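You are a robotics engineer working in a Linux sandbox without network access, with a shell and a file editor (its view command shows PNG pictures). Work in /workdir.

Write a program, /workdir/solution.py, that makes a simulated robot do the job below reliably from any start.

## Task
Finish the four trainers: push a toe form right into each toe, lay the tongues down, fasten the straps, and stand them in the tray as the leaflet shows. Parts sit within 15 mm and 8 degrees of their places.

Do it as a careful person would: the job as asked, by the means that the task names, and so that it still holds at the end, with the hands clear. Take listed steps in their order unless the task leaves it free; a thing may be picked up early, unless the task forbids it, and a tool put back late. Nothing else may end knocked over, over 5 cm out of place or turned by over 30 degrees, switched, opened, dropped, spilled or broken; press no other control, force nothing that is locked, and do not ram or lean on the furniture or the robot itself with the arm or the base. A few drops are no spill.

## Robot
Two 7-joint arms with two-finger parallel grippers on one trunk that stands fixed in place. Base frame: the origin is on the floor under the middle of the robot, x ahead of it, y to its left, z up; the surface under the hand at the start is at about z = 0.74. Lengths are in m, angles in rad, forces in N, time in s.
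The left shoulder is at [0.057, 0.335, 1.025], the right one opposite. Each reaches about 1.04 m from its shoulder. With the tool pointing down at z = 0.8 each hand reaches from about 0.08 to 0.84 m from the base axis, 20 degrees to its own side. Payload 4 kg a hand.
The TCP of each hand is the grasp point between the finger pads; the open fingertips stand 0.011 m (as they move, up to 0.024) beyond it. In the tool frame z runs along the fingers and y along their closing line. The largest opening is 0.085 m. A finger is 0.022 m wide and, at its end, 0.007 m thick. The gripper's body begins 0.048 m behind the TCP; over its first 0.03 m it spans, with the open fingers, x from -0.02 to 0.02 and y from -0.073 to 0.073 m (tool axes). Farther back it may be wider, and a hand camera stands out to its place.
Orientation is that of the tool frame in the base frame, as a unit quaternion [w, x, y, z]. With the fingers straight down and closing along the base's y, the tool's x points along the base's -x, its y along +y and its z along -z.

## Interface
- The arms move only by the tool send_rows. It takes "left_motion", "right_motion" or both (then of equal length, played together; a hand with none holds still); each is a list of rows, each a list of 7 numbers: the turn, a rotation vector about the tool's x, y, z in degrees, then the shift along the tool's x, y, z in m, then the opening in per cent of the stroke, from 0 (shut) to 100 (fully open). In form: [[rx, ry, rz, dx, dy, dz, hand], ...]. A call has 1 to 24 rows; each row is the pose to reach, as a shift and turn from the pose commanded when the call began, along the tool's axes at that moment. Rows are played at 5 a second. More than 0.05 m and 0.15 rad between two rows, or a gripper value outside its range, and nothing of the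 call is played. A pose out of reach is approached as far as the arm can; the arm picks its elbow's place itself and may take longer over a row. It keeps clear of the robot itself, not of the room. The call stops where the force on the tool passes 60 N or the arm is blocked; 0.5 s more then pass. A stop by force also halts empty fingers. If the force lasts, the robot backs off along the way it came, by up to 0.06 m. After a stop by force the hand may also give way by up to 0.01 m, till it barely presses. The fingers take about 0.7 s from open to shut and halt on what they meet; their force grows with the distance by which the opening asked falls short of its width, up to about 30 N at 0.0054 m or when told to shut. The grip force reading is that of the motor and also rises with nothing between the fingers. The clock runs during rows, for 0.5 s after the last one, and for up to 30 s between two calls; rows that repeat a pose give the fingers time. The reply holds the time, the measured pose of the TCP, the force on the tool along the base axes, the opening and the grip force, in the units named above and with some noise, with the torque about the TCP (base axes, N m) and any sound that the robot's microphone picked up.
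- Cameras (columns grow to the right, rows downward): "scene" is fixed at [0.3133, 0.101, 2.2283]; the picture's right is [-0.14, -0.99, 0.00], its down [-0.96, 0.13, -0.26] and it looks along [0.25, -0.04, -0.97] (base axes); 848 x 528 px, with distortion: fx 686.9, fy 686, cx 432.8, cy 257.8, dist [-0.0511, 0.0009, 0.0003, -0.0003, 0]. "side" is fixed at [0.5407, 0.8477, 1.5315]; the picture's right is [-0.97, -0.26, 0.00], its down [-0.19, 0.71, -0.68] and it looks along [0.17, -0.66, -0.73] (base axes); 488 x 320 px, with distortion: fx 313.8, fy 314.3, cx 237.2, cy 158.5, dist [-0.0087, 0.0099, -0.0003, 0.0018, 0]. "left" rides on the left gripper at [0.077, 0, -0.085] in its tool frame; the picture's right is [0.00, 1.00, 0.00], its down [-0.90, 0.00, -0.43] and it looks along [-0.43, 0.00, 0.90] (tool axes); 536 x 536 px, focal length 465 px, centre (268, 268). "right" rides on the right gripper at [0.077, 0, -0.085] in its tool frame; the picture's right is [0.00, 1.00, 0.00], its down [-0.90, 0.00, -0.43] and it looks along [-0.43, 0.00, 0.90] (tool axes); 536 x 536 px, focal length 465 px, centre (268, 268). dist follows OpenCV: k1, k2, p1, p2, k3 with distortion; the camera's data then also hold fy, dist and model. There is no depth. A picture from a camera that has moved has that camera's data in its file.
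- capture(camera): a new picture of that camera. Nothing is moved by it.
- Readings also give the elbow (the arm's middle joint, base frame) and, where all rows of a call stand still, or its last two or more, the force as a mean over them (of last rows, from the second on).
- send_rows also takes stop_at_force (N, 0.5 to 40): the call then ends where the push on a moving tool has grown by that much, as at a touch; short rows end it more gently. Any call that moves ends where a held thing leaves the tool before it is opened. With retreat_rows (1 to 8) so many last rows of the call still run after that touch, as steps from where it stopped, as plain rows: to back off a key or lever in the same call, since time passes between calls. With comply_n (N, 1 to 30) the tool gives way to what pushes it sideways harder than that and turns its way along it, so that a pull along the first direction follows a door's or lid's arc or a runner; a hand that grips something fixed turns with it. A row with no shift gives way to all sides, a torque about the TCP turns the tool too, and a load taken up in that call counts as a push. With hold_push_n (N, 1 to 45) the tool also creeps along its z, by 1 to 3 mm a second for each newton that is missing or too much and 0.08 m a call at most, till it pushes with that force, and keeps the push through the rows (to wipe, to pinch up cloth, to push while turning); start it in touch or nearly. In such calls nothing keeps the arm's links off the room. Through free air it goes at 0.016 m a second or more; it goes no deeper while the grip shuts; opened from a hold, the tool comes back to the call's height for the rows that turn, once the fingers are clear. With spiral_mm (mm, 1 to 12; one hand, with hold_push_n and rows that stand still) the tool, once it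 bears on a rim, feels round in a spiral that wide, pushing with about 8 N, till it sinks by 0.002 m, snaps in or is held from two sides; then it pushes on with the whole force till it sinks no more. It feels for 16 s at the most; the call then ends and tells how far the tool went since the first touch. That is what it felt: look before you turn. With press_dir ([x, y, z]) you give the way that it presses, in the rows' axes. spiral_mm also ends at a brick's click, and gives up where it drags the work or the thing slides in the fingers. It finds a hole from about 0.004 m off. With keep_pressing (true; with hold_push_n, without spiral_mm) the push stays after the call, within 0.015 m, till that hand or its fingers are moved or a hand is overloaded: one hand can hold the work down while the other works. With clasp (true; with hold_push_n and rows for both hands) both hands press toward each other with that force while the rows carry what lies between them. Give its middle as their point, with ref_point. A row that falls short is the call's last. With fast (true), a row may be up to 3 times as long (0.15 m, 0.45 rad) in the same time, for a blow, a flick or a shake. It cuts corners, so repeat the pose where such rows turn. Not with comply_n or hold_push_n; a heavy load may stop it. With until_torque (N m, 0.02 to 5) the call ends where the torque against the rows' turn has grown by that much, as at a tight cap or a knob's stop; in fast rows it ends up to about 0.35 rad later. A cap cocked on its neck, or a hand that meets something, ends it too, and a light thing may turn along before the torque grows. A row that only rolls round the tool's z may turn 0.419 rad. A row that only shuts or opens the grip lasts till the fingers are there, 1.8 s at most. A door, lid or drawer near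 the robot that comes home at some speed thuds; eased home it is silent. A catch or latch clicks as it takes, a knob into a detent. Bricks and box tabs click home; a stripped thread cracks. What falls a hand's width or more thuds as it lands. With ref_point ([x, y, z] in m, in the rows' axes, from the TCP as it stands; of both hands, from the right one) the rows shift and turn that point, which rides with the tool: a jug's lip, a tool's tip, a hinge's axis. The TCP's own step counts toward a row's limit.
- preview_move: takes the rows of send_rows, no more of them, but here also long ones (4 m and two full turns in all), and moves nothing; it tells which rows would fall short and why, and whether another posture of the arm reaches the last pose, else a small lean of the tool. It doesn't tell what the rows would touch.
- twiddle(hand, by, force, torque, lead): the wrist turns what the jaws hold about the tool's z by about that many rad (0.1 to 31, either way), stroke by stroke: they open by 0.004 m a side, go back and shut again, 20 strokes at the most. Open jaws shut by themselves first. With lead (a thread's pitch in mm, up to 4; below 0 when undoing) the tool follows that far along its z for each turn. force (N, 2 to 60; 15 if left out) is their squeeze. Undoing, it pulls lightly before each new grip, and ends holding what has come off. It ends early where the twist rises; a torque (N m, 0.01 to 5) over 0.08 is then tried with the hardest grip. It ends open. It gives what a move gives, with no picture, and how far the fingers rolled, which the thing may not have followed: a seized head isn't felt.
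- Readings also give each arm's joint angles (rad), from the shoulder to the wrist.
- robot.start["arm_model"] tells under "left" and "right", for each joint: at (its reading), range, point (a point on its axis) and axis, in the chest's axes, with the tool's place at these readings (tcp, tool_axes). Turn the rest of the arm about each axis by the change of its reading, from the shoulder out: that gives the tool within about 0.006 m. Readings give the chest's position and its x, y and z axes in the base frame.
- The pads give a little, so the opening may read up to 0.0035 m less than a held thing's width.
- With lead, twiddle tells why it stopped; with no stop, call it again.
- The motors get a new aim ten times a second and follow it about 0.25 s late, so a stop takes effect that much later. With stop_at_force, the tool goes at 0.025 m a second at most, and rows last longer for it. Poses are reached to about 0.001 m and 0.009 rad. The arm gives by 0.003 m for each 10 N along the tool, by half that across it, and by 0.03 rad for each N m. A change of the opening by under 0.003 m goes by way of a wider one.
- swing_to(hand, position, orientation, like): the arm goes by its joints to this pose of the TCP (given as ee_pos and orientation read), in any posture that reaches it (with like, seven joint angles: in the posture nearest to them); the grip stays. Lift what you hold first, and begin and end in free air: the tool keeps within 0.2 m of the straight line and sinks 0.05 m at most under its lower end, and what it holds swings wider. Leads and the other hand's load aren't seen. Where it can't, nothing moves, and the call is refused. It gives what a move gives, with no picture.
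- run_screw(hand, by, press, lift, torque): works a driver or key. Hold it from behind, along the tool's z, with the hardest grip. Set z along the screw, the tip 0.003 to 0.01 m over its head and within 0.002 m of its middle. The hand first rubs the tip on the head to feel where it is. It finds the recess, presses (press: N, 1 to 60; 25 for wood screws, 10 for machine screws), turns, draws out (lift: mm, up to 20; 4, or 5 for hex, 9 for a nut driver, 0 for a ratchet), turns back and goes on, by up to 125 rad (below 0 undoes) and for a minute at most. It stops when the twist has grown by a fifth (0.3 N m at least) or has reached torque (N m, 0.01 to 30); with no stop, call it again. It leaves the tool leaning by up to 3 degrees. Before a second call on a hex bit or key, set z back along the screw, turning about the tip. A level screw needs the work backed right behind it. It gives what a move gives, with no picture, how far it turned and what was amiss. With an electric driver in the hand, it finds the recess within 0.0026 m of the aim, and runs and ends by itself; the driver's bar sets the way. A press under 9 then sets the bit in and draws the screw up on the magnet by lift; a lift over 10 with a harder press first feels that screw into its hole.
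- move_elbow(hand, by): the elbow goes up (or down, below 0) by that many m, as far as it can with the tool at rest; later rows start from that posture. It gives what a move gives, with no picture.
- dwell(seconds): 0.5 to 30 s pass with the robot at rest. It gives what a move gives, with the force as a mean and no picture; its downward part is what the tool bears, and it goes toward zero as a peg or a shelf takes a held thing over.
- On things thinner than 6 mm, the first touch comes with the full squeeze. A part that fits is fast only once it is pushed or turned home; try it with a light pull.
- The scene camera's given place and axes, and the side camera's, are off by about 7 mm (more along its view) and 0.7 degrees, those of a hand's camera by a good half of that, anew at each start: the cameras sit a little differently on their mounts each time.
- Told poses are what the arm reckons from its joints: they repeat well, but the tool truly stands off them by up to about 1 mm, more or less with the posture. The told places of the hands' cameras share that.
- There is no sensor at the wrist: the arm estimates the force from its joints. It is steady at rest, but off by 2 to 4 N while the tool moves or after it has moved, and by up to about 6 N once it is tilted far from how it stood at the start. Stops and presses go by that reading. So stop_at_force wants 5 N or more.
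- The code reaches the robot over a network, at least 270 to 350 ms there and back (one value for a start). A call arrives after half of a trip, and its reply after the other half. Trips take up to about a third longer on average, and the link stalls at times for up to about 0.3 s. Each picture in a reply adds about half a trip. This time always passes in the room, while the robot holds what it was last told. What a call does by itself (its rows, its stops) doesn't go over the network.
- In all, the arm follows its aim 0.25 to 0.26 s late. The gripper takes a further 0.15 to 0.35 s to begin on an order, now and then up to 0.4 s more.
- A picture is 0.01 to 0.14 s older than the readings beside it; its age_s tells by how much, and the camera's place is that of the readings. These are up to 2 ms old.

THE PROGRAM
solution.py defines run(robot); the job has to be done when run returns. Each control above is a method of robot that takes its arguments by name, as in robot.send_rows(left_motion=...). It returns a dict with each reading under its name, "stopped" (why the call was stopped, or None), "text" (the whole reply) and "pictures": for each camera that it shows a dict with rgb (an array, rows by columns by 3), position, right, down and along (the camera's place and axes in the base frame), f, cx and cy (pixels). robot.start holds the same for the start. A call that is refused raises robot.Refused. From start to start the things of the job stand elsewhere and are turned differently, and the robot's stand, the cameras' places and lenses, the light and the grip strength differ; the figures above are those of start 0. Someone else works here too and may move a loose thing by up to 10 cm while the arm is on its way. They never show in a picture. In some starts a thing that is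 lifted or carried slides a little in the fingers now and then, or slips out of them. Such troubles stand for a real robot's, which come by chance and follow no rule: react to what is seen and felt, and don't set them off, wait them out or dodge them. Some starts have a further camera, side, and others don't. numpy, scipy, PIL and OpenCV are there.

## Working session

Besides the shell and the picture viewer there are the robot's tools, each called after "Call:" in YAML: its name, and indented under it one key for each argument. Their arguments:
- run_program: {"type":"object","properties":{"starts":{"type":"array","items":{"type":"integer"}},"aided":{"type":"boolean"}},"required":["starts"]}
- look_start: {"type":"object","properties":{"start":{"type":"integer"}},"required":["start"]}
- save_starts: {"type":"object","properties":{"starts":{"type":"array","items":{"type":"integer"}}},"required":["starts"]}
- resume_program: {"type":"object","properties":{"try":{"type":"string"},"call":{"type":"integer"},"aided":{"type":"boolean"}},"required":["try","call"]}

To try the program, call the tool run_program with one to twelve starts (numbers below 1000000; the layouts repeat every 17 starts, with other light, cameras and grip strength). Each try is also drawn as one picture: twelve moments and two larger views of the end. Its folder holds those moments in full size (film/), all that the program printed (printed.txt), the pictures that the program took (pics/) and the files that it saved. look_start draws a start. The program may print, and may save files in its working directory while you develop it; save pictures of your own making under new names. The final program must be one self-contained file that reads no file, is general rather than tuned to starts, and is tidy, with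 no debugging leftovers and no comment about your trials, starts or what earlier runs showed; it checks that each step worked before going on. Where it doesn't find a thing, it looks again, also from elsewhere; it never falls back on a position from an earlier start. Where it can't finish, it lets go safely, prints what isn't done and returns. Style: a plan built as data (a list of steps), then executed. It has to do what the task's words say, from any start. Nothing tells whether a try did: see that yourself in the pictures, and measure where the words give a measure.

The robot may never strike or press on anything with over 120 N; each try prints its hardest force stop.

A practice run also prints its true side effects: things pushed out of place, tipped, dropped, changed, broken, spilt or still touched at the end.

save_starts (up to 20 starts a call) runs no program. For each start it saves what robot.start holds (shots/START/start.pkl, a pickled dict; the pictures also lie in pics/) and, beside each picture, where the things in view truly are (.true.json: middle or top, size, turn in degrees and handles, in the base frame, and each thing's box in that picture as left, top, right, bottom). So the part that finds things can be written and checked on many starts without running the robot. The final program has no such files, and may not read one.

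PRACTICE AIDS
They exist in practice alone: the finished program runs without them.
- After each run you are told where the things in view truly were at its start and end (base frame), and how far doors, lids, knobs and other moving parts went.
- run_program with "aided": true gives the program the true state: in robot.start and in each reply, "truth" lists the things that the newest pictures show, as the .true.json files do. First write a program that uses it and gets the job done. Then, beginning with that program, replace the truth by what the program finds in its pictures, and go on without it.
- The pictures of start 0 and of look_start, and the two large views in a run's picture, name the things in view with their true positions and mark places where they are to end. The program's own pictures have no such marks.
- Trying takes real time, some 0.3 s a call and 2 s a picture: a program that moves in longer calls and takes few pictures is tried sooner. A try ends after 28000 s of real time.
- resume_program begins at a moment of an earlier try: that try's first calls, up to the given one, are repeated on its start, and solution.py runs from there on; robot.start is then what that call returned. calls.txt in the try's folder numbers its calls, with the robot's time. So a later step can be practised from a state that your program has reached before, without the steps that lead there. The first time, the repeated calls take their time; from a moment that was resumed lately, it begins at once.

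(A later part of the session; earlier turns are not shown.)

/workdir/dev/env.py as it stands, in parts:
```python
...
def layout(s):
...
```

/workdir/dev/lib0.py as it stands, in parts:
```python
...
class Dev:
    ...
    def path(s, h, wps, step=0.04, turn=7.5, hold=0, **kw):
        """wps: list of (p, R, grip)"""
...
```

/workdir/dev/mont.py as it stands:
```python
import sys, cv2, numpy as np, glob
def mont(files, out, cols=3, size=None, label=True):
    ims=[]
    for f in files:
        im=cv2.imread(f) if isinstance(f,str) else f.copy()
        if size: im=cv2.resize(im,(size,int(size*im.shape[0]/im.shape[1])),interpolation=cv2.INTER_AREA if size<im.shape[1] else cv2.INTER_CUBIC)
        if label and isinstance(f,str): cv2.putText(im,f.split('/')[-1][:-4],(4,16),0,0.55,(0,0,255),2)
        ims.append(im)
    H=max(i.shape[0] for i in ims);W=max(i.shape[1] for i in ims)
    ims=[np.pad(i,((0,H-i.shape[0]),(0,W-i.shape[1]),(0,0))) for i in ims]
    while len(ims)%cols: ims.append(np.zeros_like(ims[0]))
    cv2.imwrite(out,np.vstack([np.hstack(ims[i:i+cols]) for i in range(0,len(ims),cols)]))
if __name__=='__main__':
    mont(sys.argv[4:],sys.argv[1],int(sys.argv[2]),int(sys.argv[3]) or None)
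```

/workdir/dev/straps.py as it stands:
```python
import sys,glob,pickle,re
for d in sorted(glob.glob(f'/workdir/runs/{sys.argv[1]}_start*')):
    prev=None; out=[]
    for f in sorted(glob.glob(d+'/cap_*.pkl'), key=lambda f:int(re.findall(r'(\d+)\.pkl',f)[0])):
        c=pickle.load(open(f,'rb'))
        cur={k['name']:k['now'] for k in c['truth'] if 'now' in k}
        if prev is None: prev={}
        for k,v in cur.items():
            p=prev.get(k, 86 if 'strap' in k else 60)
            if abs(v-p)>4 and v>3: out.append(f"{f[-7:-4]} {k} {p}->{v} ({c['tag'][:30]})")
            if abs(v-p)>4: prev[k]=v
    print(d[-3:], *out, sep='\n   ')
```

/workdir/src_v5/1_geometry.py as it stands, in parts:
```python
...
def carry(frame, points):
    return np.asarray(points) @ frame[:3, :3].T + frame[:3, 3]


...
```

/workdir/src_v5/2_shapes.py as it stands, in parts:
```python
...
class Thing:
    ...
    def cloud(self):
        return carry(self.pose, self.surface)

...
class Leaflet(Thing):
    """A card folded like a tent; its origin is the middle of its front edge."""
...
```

```bash
cd /workdir && cat dev/build.sh dev/log.py dev/ed.py dev/env.py dev/s.py dev/p.sh dev/d.sh dev/planall.sh; ls dev; ls; ls tries | tail -30
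```

```text
#!/bin/bash
# build.sh [log] : concatenates src/ into solution.py, with the development logging if asked
cd /workdir; cat src/*.py > solution.py; for x in "$@"; do cat dev/$x.py >> solution.py; done; python3 -c "import ast;ast.parse(open('solution.py').read())" && wc -l solution.py


# ======================= development logging (not part of the solution) =======================
import pickle as _pk, copy as _cp, time as _tm, traceback as _tb, sys as _sys
class _Spy:
    def __init__(s, r): s.r = r; s.start = r.start; s.Refused = r.Refused; s.n = 0; s.t = 0; s.truth = []; s.prev = {}; s.worker = None; s.hold = (None,); s.setbacks = 0
    def __getattr__(s, name):
        f = getattr(s.r, name)
        def call(**kw):
            s.n += 1
            try: rep = f(**kw)
            except s.r.Refused as e:
                print(f'   #{s.n} REFUSED {name} {e}'); raise
            s.t = rep.get('t', s.t)
            if rep.get('truth'): s.truth = rep['truth']; s.watch()
            odd = [l for l in rep['text'].split('\n') if l and not l.startswith(('left_', 'right_', 'chest', 't:', 'stops so')) and 'joints allow' not in l]
            if name != 'capture' and (odd or rep['stopped']):
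                h = kw.get('hand') or ('left' if 'left_motion' in kw else 'right')
                print(f'   #{s.n} {name}', ' | '.join(odd)[:260], rep[h + '_contact_force'])
            if name != 'capture' and s.worker and s.truth and hasattr(s.worker, 'bench'):
                try: s.detail(name, kw, rep)
                except Exception as e: print('LOG', repr(e))
            if name == 'capture':
                w = s.worker; h = [h for h in w.hands if h.side == kw['camera']][0]
                stack = [f.name for f in _tb.extract_stack()][::-1]
                tag = '<'.join(n for n in stack[1:stack.index('run')] if n not in ('capture', 'picture', 'call', 'show', 'wrapper', '<listcomp>', '<genexpr>'))
                dump = lambda t: (type(t).__name__, {k: v for k, v in vars(t).items() if k != 'seat'})
                _pk.dump(dict(tag=tag, t=s.t, shot={k: v for k, v in rep['pictures'][h.side].items() if k != 'rgb'}, side=h.side, mount=h.mount, gap=h.gap, load=dump(h.load) if h.load else None, things=[dump(t) for t in w.bench.things()], truth=s.truth), open(f'cap_{s.n:03d}.pkl', 'wb'))
            return rep
        return call
    def detail(s, name, kw, rep):
        side = kw.get('hand') or ('left' if 'left_motion' in kw else 'right'); h = [h for h in s.worker.hands if h.side == side][0]
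        w, x, y, z = rep[side + '_orientation']; T = pose(rep[side + '_ee_pos'], Rotation.from_quat((x, y, z, w)).as_matrix())
        stack = [f for f in _tb.extract_stack() if hasattr(Worker, f.name)]
        out = f'#{s.n} t{s.t:.0f} {stack[-1].name}:{stack[-1].lineno} {side[0]} {np.round(T[:3,3],3)} g{1000*rep[side + "_finger_gap"]:.1f} F{rep[side + "_contact_force"]}'
        near = sorted((t for t in s.truth if 'yaw' in t and t['name'] != 'pair tray'), key=lambda t: math.dist(t['centre'], T[:3, 3]))
        if h.load:
            want = 'toe form' if isinstance(h.load, Form) else str(h.load); P = T @ h.load.pose
            t = [t for t in near if t['name'] == want]
            if t:
                t = t[0]; off = np.round(1000 * carry(inverse(P), t['centre']) - (0, 0, 20 if want == 'toe form' else 53)); tilt = t['tilt'] - math.degrees(math.acos(min(1, P[2, 2])))
                out += f' inhand {off} dtilt {tilt:.0f} dyaw {wrapped(t["yaw"] + 90 - heading(P)):.0f}'
                key = np.r_[off, tilt / 2]
                if s.hold[0] is not h.load: s.hold = (h.load, np.zeros(4))
                if np.abs(key - s.hold[1]).max() > 4: print('      INHAND', out); s.hold = (h.load, key)
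        shoe = [t for t in near if t['name'].endswith('trainer')]
        if shoe and math.dist(shoe[0]['centre'], T[:3, 3]) < 0.16:
            k = [k for k in s.worker.bench.shoes if str(k) == shoe[0]['name']]
            if k: out += ' | ' + s.about(k[0])
        open('detail.txt', 'a').write(out + '\n')
    def watch(s):
        k = 0
        for t in s.truth:
            if 'yaw' not in t: continue
            key = t['name']
            if key == 'toe form':
                key += str(k); k += 1
                if sum(u['name'] == 'toe form' for u in s.truth) < 4: continue
            p = np.array(t['centre']); q = s.prev.get(key); s.prev[key] = p
            if q is not None and np.linalg.norm(p - q) > 0.006 and q[2] < 0.80 and p[2] < 0.80 and not any(h.load and math.dist(h.pose[:3, 3], q) < 0.07 for h in s.worker.hands):
                print(f'      #{s.n} TRUE MOVE {key} {q} -> {p} yaw {t["yaw"]} tilt {t["tilt"]}')
    def about(s, thing):
        name = {'form': 'toe form', 'tray': 'pair tray'}.get(str(thing), str(thing))
        out = f'{thing} ({thing.pose[0,3]:.3f},{thing.pose[1,3]:.3f},{heading(thing.pose):.0f})'
        ts = [t for t in s.truth if t['name'] == name]
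        if not ts: return out
        t = min(ts, key=lambda t: math.dist(t['centre'][:2], thing.pose[:2, 3])); T = level(*t['centre'][:2], t['yaw'] + 90, 0.74)
        out += ' err(%.1f,%.1f,%.1f) z%.3f tilt%s' % (*(thing.pose[:2, 3] - T[:2, 3]) * 1000, wrapped(heading(thing.pose) - heading(T)), t['foot_top_z'][0], t['tilt'])
        if isinstance(thing, Shoe):
            out += ' T/S ' + str([k['now'] for part in ('tongue', 'strap') for k in s.truth if k['name'] == name[:-7] + part])
            for f in s.truth:
                if f['name'] == 'toe form' and math.dist(f['centre'], t['centre']) < 0.075:
                    out += f" form {np.round(carry(inverse(T), f['centre']) * 1000)} t{f['tilt']} y{wrapped(f['yaw'] - t['yaw']):.0f}"
        return out
def _wrap(name, spy):
    f = getattr(Worker, name)
    def show(a):
        if isinstance(a, Motion):
            R = a.legs[0].goals[-1]; g = a.purpose[0] if isinstance(a.purpose, tuple) else a.purpose
            return f'[{a.hand.side} cost {a.cost:.1f} at {np.round(R[:3,3],3)} yaw {heading(R):.0f} tilt {math.degrees(math.acos(-R[2,2])):.0f} roll {math.degrees(math.asin(R[2,1])):.0f}]'
        return getattr(a, 'side', None) if isinstance(a, Hand) else getattr(a, '__name__', str(a))
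    def wrapper(self, *a, **k):
        if name not in ('look_at', 'inspect'): print(f'#{spy.n} t{spy.t:.0f} {name}', *[show(x) for x in a if not isinstance(x, np.ndarray)])
        r = f(self, *a, **k)
        if name == 'look_at': print(f'  #{spy.n} saw', spy.about(a[0]))
        if name == 'inspect': print('       state', *(('None', 0) if not a[0].seat else ('UP', 0) if a[0].seat.standing else (a[0].seat.shortfall, a[0].seat.skew)), int(a[0].tongue_down), int(a[0].strapped))
        if name == 'recover':
            spy.setbacks = spy.setbacks + 1
            if spy.setbacks > 14: raise RuntimeError('too many setbacks')
        return r
    setattr(Worker, name, wrapper)
_run = run
def run(robot):
    spy = _Spy(robot); init = Worker.__init__
    def spied(self, r): spy.worker = self; init(self, r)
    Worker.__init__ = spied
    for n in ('look_at', 'inspect', 'pick_form', 'set_form_down', 'nudge_form', 'put_form_in', 'stroke', 'ease_form', 'move_shoe', 'search', 'recover', 'read_label', 'right_shoe', 'right_form'):
        if hasattr(Worker, n): _wrap(n, spy)
    try: _run(spy)
    except Exception: print(_tb.format_exc())
    print('END', spy.n, 'calls', spy.t, 's; cpu', round(_tm.process_time()))
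    print('\n' * 2490)
def sub(p,a,b,cnt=1):
    p='/workdir/'+p; s=open(p).read(); assert a in s,(p,a); open(p,'w').write(s.replace(a,b,cnt))
def between(p,a,b,new):
    p='/workdir/'+p; s=open(p).read(); i=s.index(a); j=s.index(b,i) if b else len(s); open(p,'w').write(s[:i]+new+s[j:])
G,SH,V,A,PL,M,B,W,PN=['src/%s.py'%n for n in '1_geometry 2_shapes 3_vision 4_arms 5_planner 6_motions 7_bench 8_worker 9_plan'.split()]
"""loads the parts in src/ as one module namespace, for offline tests"""
import glob,sys,pickle,json,time
sys.path.insert(0,'/workdir/dev')
exec(compile(''.join(open(f).read() for f in sorted(glob.glob('/workdir/src/*.py'))),'solution','exec'))
from mont import mont
np.set_printoptions(precision=3,suppress=True,linewidth=220)
def true_pose(t): return level(t['centre'][0],t['centre'][1],t['yaw']+90,t['foot_top_z'][0])
def overlay(P,rgb,things):
    im=rgb[:,:,::-1].copy()
    for t in things:
        if t is None: continue
        c=P.draw(t); c[c==1]=0
        e=(c!=np.roll(c,1,0))|(c!=np.roll(c,1,1)); im[e]=(0,0,255)
    return im
class FakeRobot:
    class Refused(Exception): pass
    def __init__(s,start): s.start=start
def layout(s):
    T={}
    for f in sorted(glob.glob(f'/workdir/shots/{s}/pics/*.true.json')):
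        j=json.load(open(f)); j=j['things'] if isinstance(j,dict) and 'things' in j else j
        for t in j:
            if 'yaw' in t: T[(t['name'],round(t['centre'][0],2),round(t['centre'][1],2))]=t
    T=list(T.values())
    shoes=[Shoe(true_pose(t),t['name'].split()[0],1 if 'right' in t['name'] else -1) for t in T if t['name'].endswith('trainer')]
    forms=[Form(true_pose(t)) for t in T if t['name']=='toe form']
    tray=[Tray(true_pose(t)) for t in T if 'tray' in t['name']][0]
    R=FakeRobot(pickle.load(open(f'/workdir/shots/{s}/start.pkl','rb')))
    return R,shoes,forms,tray,Table(0.486 if tray.pose[0,3]<0.675 else 0.536,-0.482,0.782)
def caps(run):
    """the captures of a run: dicts with rgb filled in, keyed by call number"""
    fs=sorted(glob.glob(f'/workdir/runs/{run}/cap_*.pkl'),key=lambda f:int(f.split('_')[-1][:-4]))
    ps=sorted((p for p in glob.glob(f'/workdir/runs/{run}/pics/*.png') if '/000_' not in p),key=lambda p:int(p.split('/')[-1].split('_')[0]))
    out={}
    for f,p in zip(fs,ps):
        d=pickle.load(open(f,'rb')); [v.pop(q,0) for k,v in d['things'] for q in ('filled','shortfall','skew','seat')]; d['png']=p; out[int(f.split('_')[-1][:-4])]=d
    assert len(fs)==len(ps),(len(fs),len(ps))
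    return out
def rgb_of(d): return cv2.imread(d['png'])[:,:,::-1].copy()
def pic_of(d): return Picture(dict(d['shot'],rgb=rgb_of(d)),d['mount'],d['gap'])
def worker_at(run,n):
    d=caps(run)[n]; s=int(run.split('start')[1])%17
    R,shoes,forms,tray,table=layout(s); W=Worker(R); B=W.bench; B.table=table
    for k,v in d['things']:
        t=globals()[k](**v)
        if k=='Shoe': B.shoes.append(t)
        elif k=='Form': B.forms.append(t)
        elif k=='Tray': B.tray=t
        else: B.leaflet=t
    return W,B,d
def desc(t): return f'{t} ({t.pose[0,3]:.3f},{t.pose[1,3]:.3f},{t.pose[2,3]:.3f},{heading(t.pose):.0f})'
"""s.py RUN [start ...] : one compact line per try"""
import sys,re,glob
run=sys.argv[1]; want=sys.argv[2:]
for d in sorted(glob.glob(f'/workdir/runs/{run}_start*')):
    s=d.split('_start')[1]
    if want and s not in want: continue
    o=[]; last=None; act=None
    for l in open(d+'/printed.txt'):
        l=l.rstrip()
        if not l.strip(' .'): continue
        m=re.match(r'#(\d+) t\d+ (\w+) ?(.*)',l)
        if m:
            n,fn,rest=m.groups()
            k={'pick_form':'P','set_form_down':'D','nudge_form':'N','search':'?','recover':None,'read_label':None,'move_shoe':'M','ease_form':'E','right_form':'RF','right_shoe':'RS'}.get(fn,fn)
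            if fn=='put_form_in': k='\n  #'+n+' I:'+''.join(w[0] for w in rest.split()[:2])
            if fn=='stroke': k={'heel_strokes':'H','form_pushes':'U','form_presses':'S','tongue_strokes':'T','strap_strokes':'St'}.get(rest.split()[3],rest.split()[3])
            if fn=='move_shoe': k='M'+''.join(w[0] for w in rest.split()[:2])
            if fn=='search': k='?'+''.join(w[0] for w in rest.split()[:2])
            if k: o.append(k); act=fn if fn!='search' else act
            if k in('T','St'): act=None
            continue
        m=re.match(r'  #(\d+) saw (\w)\w+ (\w)\w+ trainer.* form \[(.*?)\] (t\d+ y-?\d+)',l)
        if m:
            st='('+','.join(x.rstrip('.') for x in m.group(4).split())+' '+m.group(5)+')'
            if act in('pick_form','stroke','put_form_in','ease_form'): o.append(st if st!=last else '='); last=st; act=None; show=True
            else: show=False
            continue
        if l.startswith('  #') and 'saw' in l: show=False; continue
        if l.startswith('       state'):
            if show and o[-1]!='=': o[-1]+='s'+'/'.join(x.replace('.0','') for x in l.split()[1:3])
            continue
        if 'TRUE MOVE' in l:
            continue
        if 'INHAND' in l: o.append('~'); continue
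        m=re.match(r'   #(\d+) (\w+) (.*)',l)
        if m:
            t=m.group(3); k='t' if 'as much as was asked' in t else 'LEFT' if 'left the' in t or 'leaves' in t else 'reach' if 'out of reach' in t else 'thud' if 'thud' in t else 'click' if 'click' in t else m.group(2)[:3]+':'+t[:40]
            if k!='click': o.append(k+('#'+m.group(1) if k!='t' else ''))
            continue
        if l.startswith('not done'): o.append('ND'); continue
        if l.startswith('END'): o.append('\n  '+l); continue
        if l.startswith(('  File','    ','Traceback')): continue
        o.append('['+l.split(': ')[-1].replace(' trainer','').replace('the ','').replace('is not where it was','moved').replace('found no way to','noway').replace('is nowhere to be seen','unseen').replace('has no proper hold','nohold')[:48]+']')
    out=' '.join(o)
    out=re.sub(r'( \S+(?: \S+){0,9}?)\1{2,}',lambda m:m.group(1)+'...x%d'%(len(m.group(0))//len(m.group(1))),out)
    print('==',s,out)
#!/bin/bash
# p.sh run [from] [to]
cut -c1-400 /workdir/runs/$1/printed.txt | sed 's/the force on the tool changed by as much as was asked; the commanded pose now lies on the row.s line, as far along as the tool got/TOUCH/; s/; the commanded pose is now the measured one//; s/ trainer//g; s/send_rows stopped in //; s/ z0.740 tilt0//' | grep -v '^ *\.*$' | sed -z 's/\n *state/ =/g' | sed -n "${2:-1},${3:-\$}p" | cut -c1-200
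#!/bin/bash
# d.sh run from to : detail lines
awk -v a=$2 -v b=$3 '{n=substr($1,2)+0; if(n>=a&&n<=b) print}' /workdir/runs/$1/detail.txt | sed -E 's/ trainer \([^)]*\)//; s/ z0.740 tilt0//; s/ +/ /g; s/\. / /g; s/\.\]/]/g'
#!/bin/bash
cd /workdir; export OMP_NUM_THREADS=1 OPENBLAS_NUM_THREADS=1
echo ${@:-$(seq 0 16)} | tr ' ' '\n' | xargs -P2 -I{} sh -c 'python3 dev/plantest.py {} 2>&1 | tail -1' | sort -n
build.sh
cal.py
crop.py
d.sh
e1.py
e2.py
e3.py
e4.py
e5.py
e6.py
e7.py
ed.py
env.py
errs.py
geo.py
inhand.py
last.sh
lay.py
leaflets.pkl
lib0.py
log.py
mont.py
mounts8.pkl
nudges.py
p.sh
picks.py
planall.sh
plantest.py
s.py
show.py
slips.py
straps.py
t_glance.py
t_inspect.py
views9.pkl
x0.py
x1.py
x1_027.py
x1_030.py
x2.py
x3.py
xs.sh
dev
pics
runs
shots
solution.py
src
src_v1
src_v2
src_v3
src_v4
src_v5
start0
vls: cannot access 'tries': No such file or directory
```

```bash
cd /workdir && cat /tmp/a.py; cat dev/plantest.py; python3 dev/s.py 028 | cut -c1-900
```

```text
import sys; sys.path.insert(0,'/workdir/dev')
from env import *
for run,n in (('028_start127',67),('028_start102',51),('028_start121',50)):
    W,B,d=worker_at(run,n); h=W.hands[0]
    f=[f for f in B.forms if B.tray.holds(f.pose[:3,3])][0]; shoe=[s for s in B.shoes if str(s)=='blue right trainer'][0]
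    p=W.best(picks,f,LEAD_GRIPS,hands=[h]); goals=[g for l in p.legs for g in l.goals]
    tr=h.arm.follow(p.posture[None],subdivided(p.entry,goals,0.03))[0]; h.angles=tr[-1]; h.gap=0.049; h.load=p.legs[3].load; B.forms.remove(f)
    m=W.best(insertions,shoe,h.load,hands=[h]); print(h.angles,m.posture)
    for cnt in (16,80):
        T=h.arm.forward(np.linspace(h.angles,m.posture,cnt))[0]; print(cnt,B.planner().room(T,Leg([],h.gap,load=h.load)), T[:,2,3].min(), min(carry(t,h.load.cloud())[:,2].min() for t in T))
import sys; sys.path.insert(0,'/workdir/dev')
from env import *
c=lambda m: ' - ' if m is None else f'{m.hand.side[0]}{m.cost:.1f}'
for s in map(int,sys.argv[1:]):
    R,shoes,forms,tray,table=layout(s); W=Worker(R); B=W.bench; B.table,B.shoes,B.forms,B.tray=table,shoes,forms,tray
    B.leaflet=Leaflet(pickle.load(open('/workdir/dev/leaflets.pkl','rb'))[s]); B.leaflet.pose[0,3]=max(B.leaflet.pose[0,3],0.915)
    o=[]; t0=time.time()
    W.look_at=lambda t:None
    def pick(f,m): o.append('P'+c(m)); B.forms.remove(f)
    def down(m): o.append('D'+c(m)); B.forms.append(Form(m.purpose))
    def nudge(f,m): o.append('N'+c(m)+f'({apart(f.pose,m.purpose)[1]:.0f},{(m.purpose-f.pose)[0,3]*1000:+.0f})'); f.pose=m.purpose
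    def mv(sh,m): o.append('M'+c(m)+f'[{m.purpose[0].width*1000:.0f},{apart(sh.pose,m.purpose[1])[0]*1000:.0f},h{(m.legs[3].goals[0][2,3]-m.legs[1].goals[0][2,3])*1000:.0f}]'); sh.pose=m.purpose[1]
    W.pick_form,W.set_form_down,W.nudge_form,W.move_shoe=pick,down,nudge,mv
    plan=make_plan(W)
    for st in plan[:4]:
      try:
        W.make_room(st.shoe); W.fetch_form(W.best(insertions,st.shoe,NOMINAL_HOLD).hand,[g for g in LEAD_GRIPS if W.best(insertions,st.shoe,Form(inverse(g.tool)))]); o.append('|')
      except Setback as e: o.append('FAIL '+str(e)+str([desc(f) for f in B.forms]))
    t1=time.time()
    for sh in shoes: sh.seat=Seat(0); sh.tongue_down=sh.strapped=True
    for st in plan[-4:]:
        while not W.stands_in_bay(st.shoe): W.put_in_tray(st.shoe)
    print(s,' '.join(o),f'{t1-t0:.0f}s {time.time()-t1:.0f}s',flush=True)
== 102 
  #29 I:br P D P LEFT#64 (-5,-2,56 t17 y0)s47/-2 U (16,-3,42 t2 y-4)s34/0 U (51,1,43 t1 y0)s1/1 
  #93 I:bl P t [form did not go into blue left] D 
  #118 I:bl P t [form did not go into blue left] D 
  #145 I:bl P t ~ [form did not go into blue left] D ~ ~ 
  #172 I:bl P t ~ ~ [form did not go into blue left] D ~ ~ 
  #199 I:bl P t ~ ~ [form did not go into blue left] D ~ t ~ 
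  #226 I:bl P ~ (-23,-9,38 t152 y-178)sinf/0 H (-22,-9,38 t152 y-178)sinf/0 H (-22,-8,38 t153 y-177)sinf/0 U [blue left moved] = H (-21,-8,38 t153 y-178)sinf/0 H (-22,-8,38 t154 y-179)sinf/0 U [blue left moved] = ND 
  #307 I:gr P D P (-6,-1,56 t17 y0)s47/-2 U (18,-2,42 t2 y-4)s31/1 U (50,0,43 t1 y-1)s2/0 
  #370 I:gl N P D P (-5,1,56 t17 y0)s47/2 U (18,2,42 t2 y3)s31/0 U (51,-1,43 t1 y0)s2/0 T...x3 St...x3 Mgl Mgr Mbr [noway move blue right]...x8 [noway move blue right] [During handling of above exception, another exce] [too many setbacks] 
  END 613 calls 1467.4 s; cpu 68
== 120 Mbr 
  #40 I:br P (-11,-1,58 t19 y0)s53/-3 U (29,-2,42 t1 y-1)s21/-1 U (51,1,43 t1 y0)s1/0 
  #86 I:bl N...x3 t N P D P (-11,1,58 t19 y-1)s52/0 U (25,2,42 t1 y0)s25/2 U (51,-2,43 t1 y0)s1/-2 
  #199 I:gr P (-13,-2,58 t19 y-1)s54/-3 U (13,-3,42 t2 y-2)s36/-1 U (51,0,43 t1 y-1)s2/0 
  #246 I:gl N N [got no toe form into hand] 
  #288 I:gl [got no toe form into hand] 
  #310 I:gl [got no toe form into hand] 
  #332 I:gl [got no toe form into hand] 
  #354 I:gl [got no toe form into hand] 
  #376 I:gl [got no toe form into hand] 
  #398 I:gl [got no toe form into hand] 
  #420 I:gl [got no toe form into hand] 
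  #442 I:gl [got no toe form into hand] 
  #464 I:gl [got no toe form into hand] 
  #486 I:gl [got no toe form into hand] 
  #508 I:gl [got no toe form into hand] ND (51,1,43 t1 y0)s0/1 T...x3 St...x3 Mgr Mbr Mbl Mbr...x12 ND Mbl 
  END 886 calls 1926.9 s; cpu 332
== 121 
  #27 I:br P D P LEFT#56 ~ [left hand was stopped on its way] thud#57 ~ ?f [form unseen] ?gl 
  #97 I:br N t [left hand was stopped on its way] 
  #109 I:br N P D P LEFT#151 ~ [left hand was stopped on its way] thud#152 ~ ?f [form unseen] 
  #189 I:br N P D LEFT#212 ~ [right hand was stopped on its way] ?f 
  #221 I:br P ~ ~ t ~ [form did not go into blue right] D ~ LEFT#244 ~ 
  #250 I:br P LEFT#261 ~...x5 [left hand nohold] ?f 
  #280 I:br ?f...x3 [lost sight of form] ?f 
  #312 I:br ?f...x3 [lost sight of form] ?f [form unseen] 
  #368 I:br P D P (-13,-1,58 t20 y0)s53/-2 ND 
  #413 I:bl ?f ?f [form unseen] 
  #457 I:bl ?f ?f [form unseen] 
  #501 I:bl ?f...x3 [lost sight of form] ?f [form unseen] [form unseen] [During handling of above exception, another exce] [too many setbacks] 
  END 558 calls 1264.2 s; cpu 146
== 123 
  #27 I:br P LEFT#45 (-6,-7,49 t16 y-4)s55/-9 H (23,-3,42 t2 y-9)s27/2 U (51,3,43 t1 y-6)s1/6 U (50,2,43 t1 y-6)s1/6 S = U (51,3,43 t1 y-5)s1/5 
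  #105 I:bl N P D REF:swing_to it found no way there; nothing #128 REF:swing_to it found no way there; nothing #130 t P D P LEFT#171 (-3,2,55 t16 y-1)s44/2 U (14,2,42 t2 y3)s36/1 U (51,0,43 t1 y0)s1/1 
  #201 I:gr N P D P LEFT#248 (-7,-2,56 t18 y0)s49/-2 U (29,-2,42 t1 y-1)s22/-2 U (52,1,43 t1 y1)s2/0 
  #277 I:gl N P D t P (-7,0,57 t18 y-1)s49/0 U (27,1,42 t1 y1)s24/1 U (51,-1,43 t1 y1)s1/-1 T...x3 t T ?gr ?gr St...x3 t St ?gr...x3 Mgl Mgr t Mbr t Mbl ?t [tray unseen]...x3 ?t ?t 
  END 678 calls 1560.8 s; cpu 85
== 124 
  #27 I:br P LEFT#41 ~ t (-10,-0,83 t70 y1)sUP/0 E t (-7,-0,83 t71 y0)sUP/0 U t (-6,-0,83 t72 y0)sUP/0 E t (-4,-0,83 t73 y0)sUP/0 U t (-2,-2,98 t76 y-3)sUP/0 E (2,-1,79 t93 y-2)sUP/0 U = E (0,0,79 t93 y1)sUP/0 U = E (1,0,79 t93 y1)sUP/0 U = E (0,0,79 t95 y4)sUP/0 ND 
  #173 I:bl N N P D P D P (-5,5,49 t16 y0)s54/10 H (26,4,42 t1 y7)s23/0 U (51,-4,43 t1 y3)s1/-5 
  #275 I:gr N P ~ D ~ P LEFT#320 (-17,3,51 t20 y1)s67/8 H (17,-2,42 t2 y6)s34/-5 U (53,2,43 t1 y3)s-1/0 
  #349 I:gl N P D P D P (-5,1,56 t17 y-1)s47/2 U (21,1,42 t2 y-1)s29/1 U (52,-1,43 t1 y0)s1/-1 T...x3 St...x3 Mgl Mgr Mbl Mgl...x8 
  END 732 calls 1620.3 s; cpu 68
== 125 Mbr 
  #40 I:br N N P D P D P LEFT#116 (-1,-2,54 t15 y0)s43/-3 U (15,-1,42 t2 y2)s35/-3 U (52,1,43 t1 y1)s1/1 
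  #145 I:bl N...x4 P D P t ~ [form did not go into blue left] D ~ ~ 
  #236 I:bl P ~ ?bl ?bl [lost sight of blue left] ?bl...x10 ?bl ?bl [lost sight of blue left] ND ?bl 
  #394 I:gr N N P D P LEFT#456 (-8,-2,56 t18 y-1)s50/-2 U (18,-1,42 t2 y-2)s31/-1 U (51,0,43 t1 y0)s2/0 
  #485 I:gl [got no toe form into hand] 
  #509 I:gl N...x3 P D P D P (-11,2,57 t19 y0)s52/2 U (26,2,42 t1 y1)s24/1 U (52,-2,43 t1 y0)s0/-2 T...x3 St...x3 Mgl Mgr Mbr [noway move blue right] Mbr [noway move blue right] [noway move blue right] [During handling of above exception, another exce] [too many setbacks] 
  END 757 calls 1661.6 s; cpu 101
== 126 
  #29 I:br P LEFT#47 (-10,-2,57 t18 y0)s50/-4 U (14,-3,42 t2 y-2)s36/-1 U (51,1,43 t1 y0)s1/0 
  #76 I:bl N N P D P D P LEFT#151 (-4,1,55 t16 y0)s46/2 U (13,2,42 t2 y4)s38/1 U (51,-1,43 t1 y0)s2/0 
  #181 I:gr P (-11,-1,58 t18 y1)s53/0 U (19,-2,42 t2 y0)s31/-2 U (51,0,43 t1 y0)s2/0 
  #227 I:gl N P D P LEFT#275 (-7,3,57 t13 y4)s52/3 U (14,3,42 t2 y4)s37/1 U (51,-1,43 t1 y0)s1/-1 T...x4 St...x3 ?gl ?gl St t ?gl Mgr Mgr Mgl...x3 t Mgl Mbl Mbl Mbr ?t [tray unseen]...x6 
  END 804 calls 1861.6 s; cpu 107
== 127 
  #27 I:br P D P D P LEFT#79 (-11,-2,57 t18 y-2)s52/-4 U (8,-5,46 t7 y-2)s43/-6 U (8,-4,45 t6 y-2)s42/-5 S (43,-1,43 t0 y-3)s9/1 S (50,1,43 t1 y-2)s1/2 
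  #132 I:bl N P D P D P ~ (-13,-3,51 t19 y-1)s62/-8 H (18,2,42 t2 y-3)s32/4 U (49,1,43 t1 y-2)s3/1 
  #223 I:gr P LEFT#241 (-9,-1,57 t18 y0)s51/-2 U (24,-3,42 t2 y2)s27/-3 U (50,0,43 t1 y0)s2/0 
  #270 I:gl N...x4 P D P D P LEFT#369 (-8,1,57 t18 y-1)s51/-1 U (28,3,42 t1 y3)s24/2 U (52,-1,43 t1 y-1)s1/-1 T T t T...x11 ND T T St...x3 Mgl Mgr Mbr...x3 t Mbr...x9 ND Mgr 
  END 873 calls 1973.5 s; cpu 80
```

```bash
cd /workdir && sed -i "s/('028_start127',67)/('028_start127',66)/" /tmp/a.py && python3 /tmp/a.py; python3 dev/straps.py 028
```

```text
[ 1.13   0.799  0.578  1.296  0.543  0.91  -1.56 ] [-0.332  0.876  0.     0.537 -0.053  1.858 -0.388]
16 0.012 0.9749446094757193 0.9087490648207233
80 0.011537765492283709 0.9748868795204555 0.9085708904443263
[ 1.485  0.787  1.157  1.726  0.126  0.602 -1.244] [-0.339  0.879  0.     0.532  0.057  1.859  0.417]
16 0.0009983175590813015 0.9454842903101001 0.876338968810082
80 0.00029170902336525095 0.9454146005647991 0.8762963324829209
[ 0.29   0.455  0.004  1.857 -0.088 -0.042  0.083] [-0.373  0.797  0.     0.697  0.094  1.753  0.734]
16 0.012 0.9734665189064418 0.9083716885660371
80 0.012 0.9734116860270214 0.9082379194603301
102
   005 green left strap end 86->68.8 (survey)
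   005 green right strap end 86->68.8 (survey)
   007 blue left strap end 86->68.8 (survey)
   029 blue right strap end 86->68.8 (look_at<inspect<carry_out)
   071 blue left strap end 68.8->53.7 (look_at<inspect<carry_out)
   093 blue left strap 86->67.1 (look_at<inspect<carry_out)
   172 blue left strap end 53.7->49.6 (look_at<inspect<carry_out)
   172 blue left strap 67.1->62.1 (look_at<inspect<carry_out)
   199 blue left strap 62.1->57.2 (look_at<inspect<carry_out)
   226 blue left strap end 49.6->44.6 (look_at<inspect<carry_out)
   252 blue left strap end 44.6->40.1 (look_at<inspect<carry_out)
   252 blue left strap 57.2->50.1 (look_at<inspect<carry_out)
120
   003 green left strap end 86->68.8 (survey)
   003 blue left strap end 86->68.8 (survey)
   003 green right strap end 86->68.8 (survey)
   024 blue right strap end 86->68.8 (read_label<survey)
121
   003 green left strap end 86->68.8 (survey)
   003 green right strap end 86->68.8 (survey)
   005 blue left strap end 86->68.8 (survey)
   027 blue right strap end 86->68.8 (look_at<inspect<carry_out)
   250 blue right tongue 60->66.1 (look_at<inspect<carry_out)
123
   003 blue left strap end 86->68.8 (survey)
   003 green left strap end 86->68.8 (survey)
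   003 green right strap end 86->68.8 (survey)
   024 blue right strap end 86->68.8 (read_label<survey)
124
   003 green left strap end 86->68.8 (survey)
   003 blue left strap end 86->68.8 (survey)
   005 blue right strap end 86->68.8 (survey)
   014 green right strap end 86->68.8 (survey)
   051 blue right inner collar -0.0->12.2 (look_at<inspect<carry_out)
   051 blue right outer collar -0.0->10.3 (look_at<inspect<carry_out)
125
   003 green left strap end 86->68.8 (survey)
   003 blue left strap end 86->68.8 (survey)
   014 green right strap end 86->68.8 (survey)
   027 blue right strap end 86->68.8 (look_at<inspect<carry_out)
   110 blue left strap end 68.8->47.3 (glance<put_form_in<fill<carry_)
   145 blue left strap 86->59.1 (look_at<inspect<carry_out)
   261 blue left strap end 47.3->39.8 (look_at<inspect<carry_out)
   261 blue left tongue 60->67.7 (look_at<inspect<carry_out)
   261 blue left strap 59.1->49.7 (look_at<inspect<carry_out)
126
   005 green left strap end 86->68.8 (survey)
   005 blue left strap end 86->68.8 (survey)
   016 green right strap end 86->68.8 (survey)
   029 blue right strap end 86->68.8 (look_at<inspect<carry_out)
127
   003 blue left strap end 86->68.8 (survey)
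   003 green right strap end 86->68.8 (survey)
   003 green left strap end 86->68.8 (survey)
   014 blue right strap end 86->68.8 (survey)
   073 blue left strap end 68.8->42.0 (glance<put_form_in<fill<carry_)
   132 blue left strap 86->52.5 (look_at<inspect<carry_out)
   423 blue left strap end 42.0->34.9 (look_at<inspect<carry_out)
   423 blue left tongue 60->39.9 (look_at<inspect<carry_out)
   423 blue left strap 52.5->43.6 (look_at<inspect<carry_out)
   436 blue left tongue 39.9->33.2 (look_at<inspect<carry_out)
   449 blue left strap end 34.9->27.1 (look_at<inspect<carry_out)
   449 blue left tongue 33.2->26.2 (look_at<inspect<carry_out)
   449 blue left strap 43.6->33.9 (look_at<inspect<carry_out)
   462 blue left strap 33.9->38.3 (look_at<inspect<carry_out)
   473 blue left strap end 27.1->32.2 (look_at<inspect<carry_out)
   473 blue left tongue 26.2->21.3 (look_at<inspect<carry_out)
   495 blue left strap 38.3->43.4 (look_at<inspect<carry_out)
```

View /workdir/start0/pics/000_scene.png

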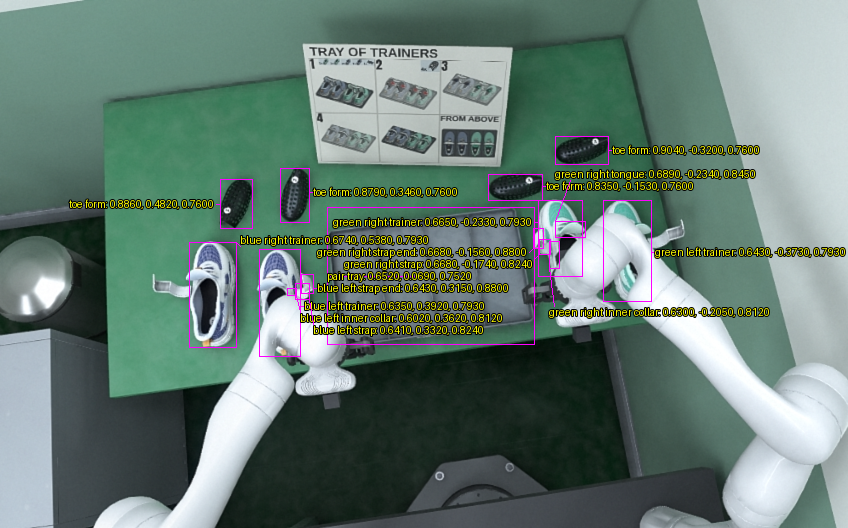

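```bash
cd /workdir && cat > /tmp/lay.py <<'E'
import sys; sys.path.insert(0,'/workdir/dev')
from env import *
ims=[]
L=pickle.load(open('/workdir/dev/leaflets.pkl','rb'))
for s in range(17):
    R,shoes,forms,tray,table=layout(s)
    im=np.full((230,400,3),255,np.uint8)
    def px(p): return np.int32(np.c_[(0.82-p[:,1])*300,(1.15-p[:,0])*300])
    cv2.polylines(im,[px(np.array([(table.front,table.left),(table.front,table.right),(1.15,table.right),(1.15,table.left)]))],True,(0,150,0))
    for t,c in [(tray,(150,150,150)),(Leaflet(L[s]),(200,200,100))]+[(x,(255,0,0) if x.colour=='blue' else (0,180,0)) for x in shoes]+[(f,(0,0,0)) for f in forms]:
        for p in px(t.cloud()): 
            if 0<=p[0]<400 and 0<=p[1]<230: im[p[1],p[0]]=c
        a=px(carry(t.pose,[(0,0,0),(0.07,0,0)])); cv2.arrowedLine(im,tuple(map(int,a[0])),tuple(map(int,a[1])),(0,0,255),1,tipLength=0.3)
    cv2.putText(im,str(s),(5,20),0,0.6,(0,0,0)); ims.append(im)
while len(ims)%4: ims.append(ims[0]*0)
cv2.imwrite('/workdir/v/lay.png',np.vstack([np.hstack(ims[i:i+4]) for i in range(0,len(ims),4)]))
E
python3 /tmp/lay.py
```

```text
(no output)
```

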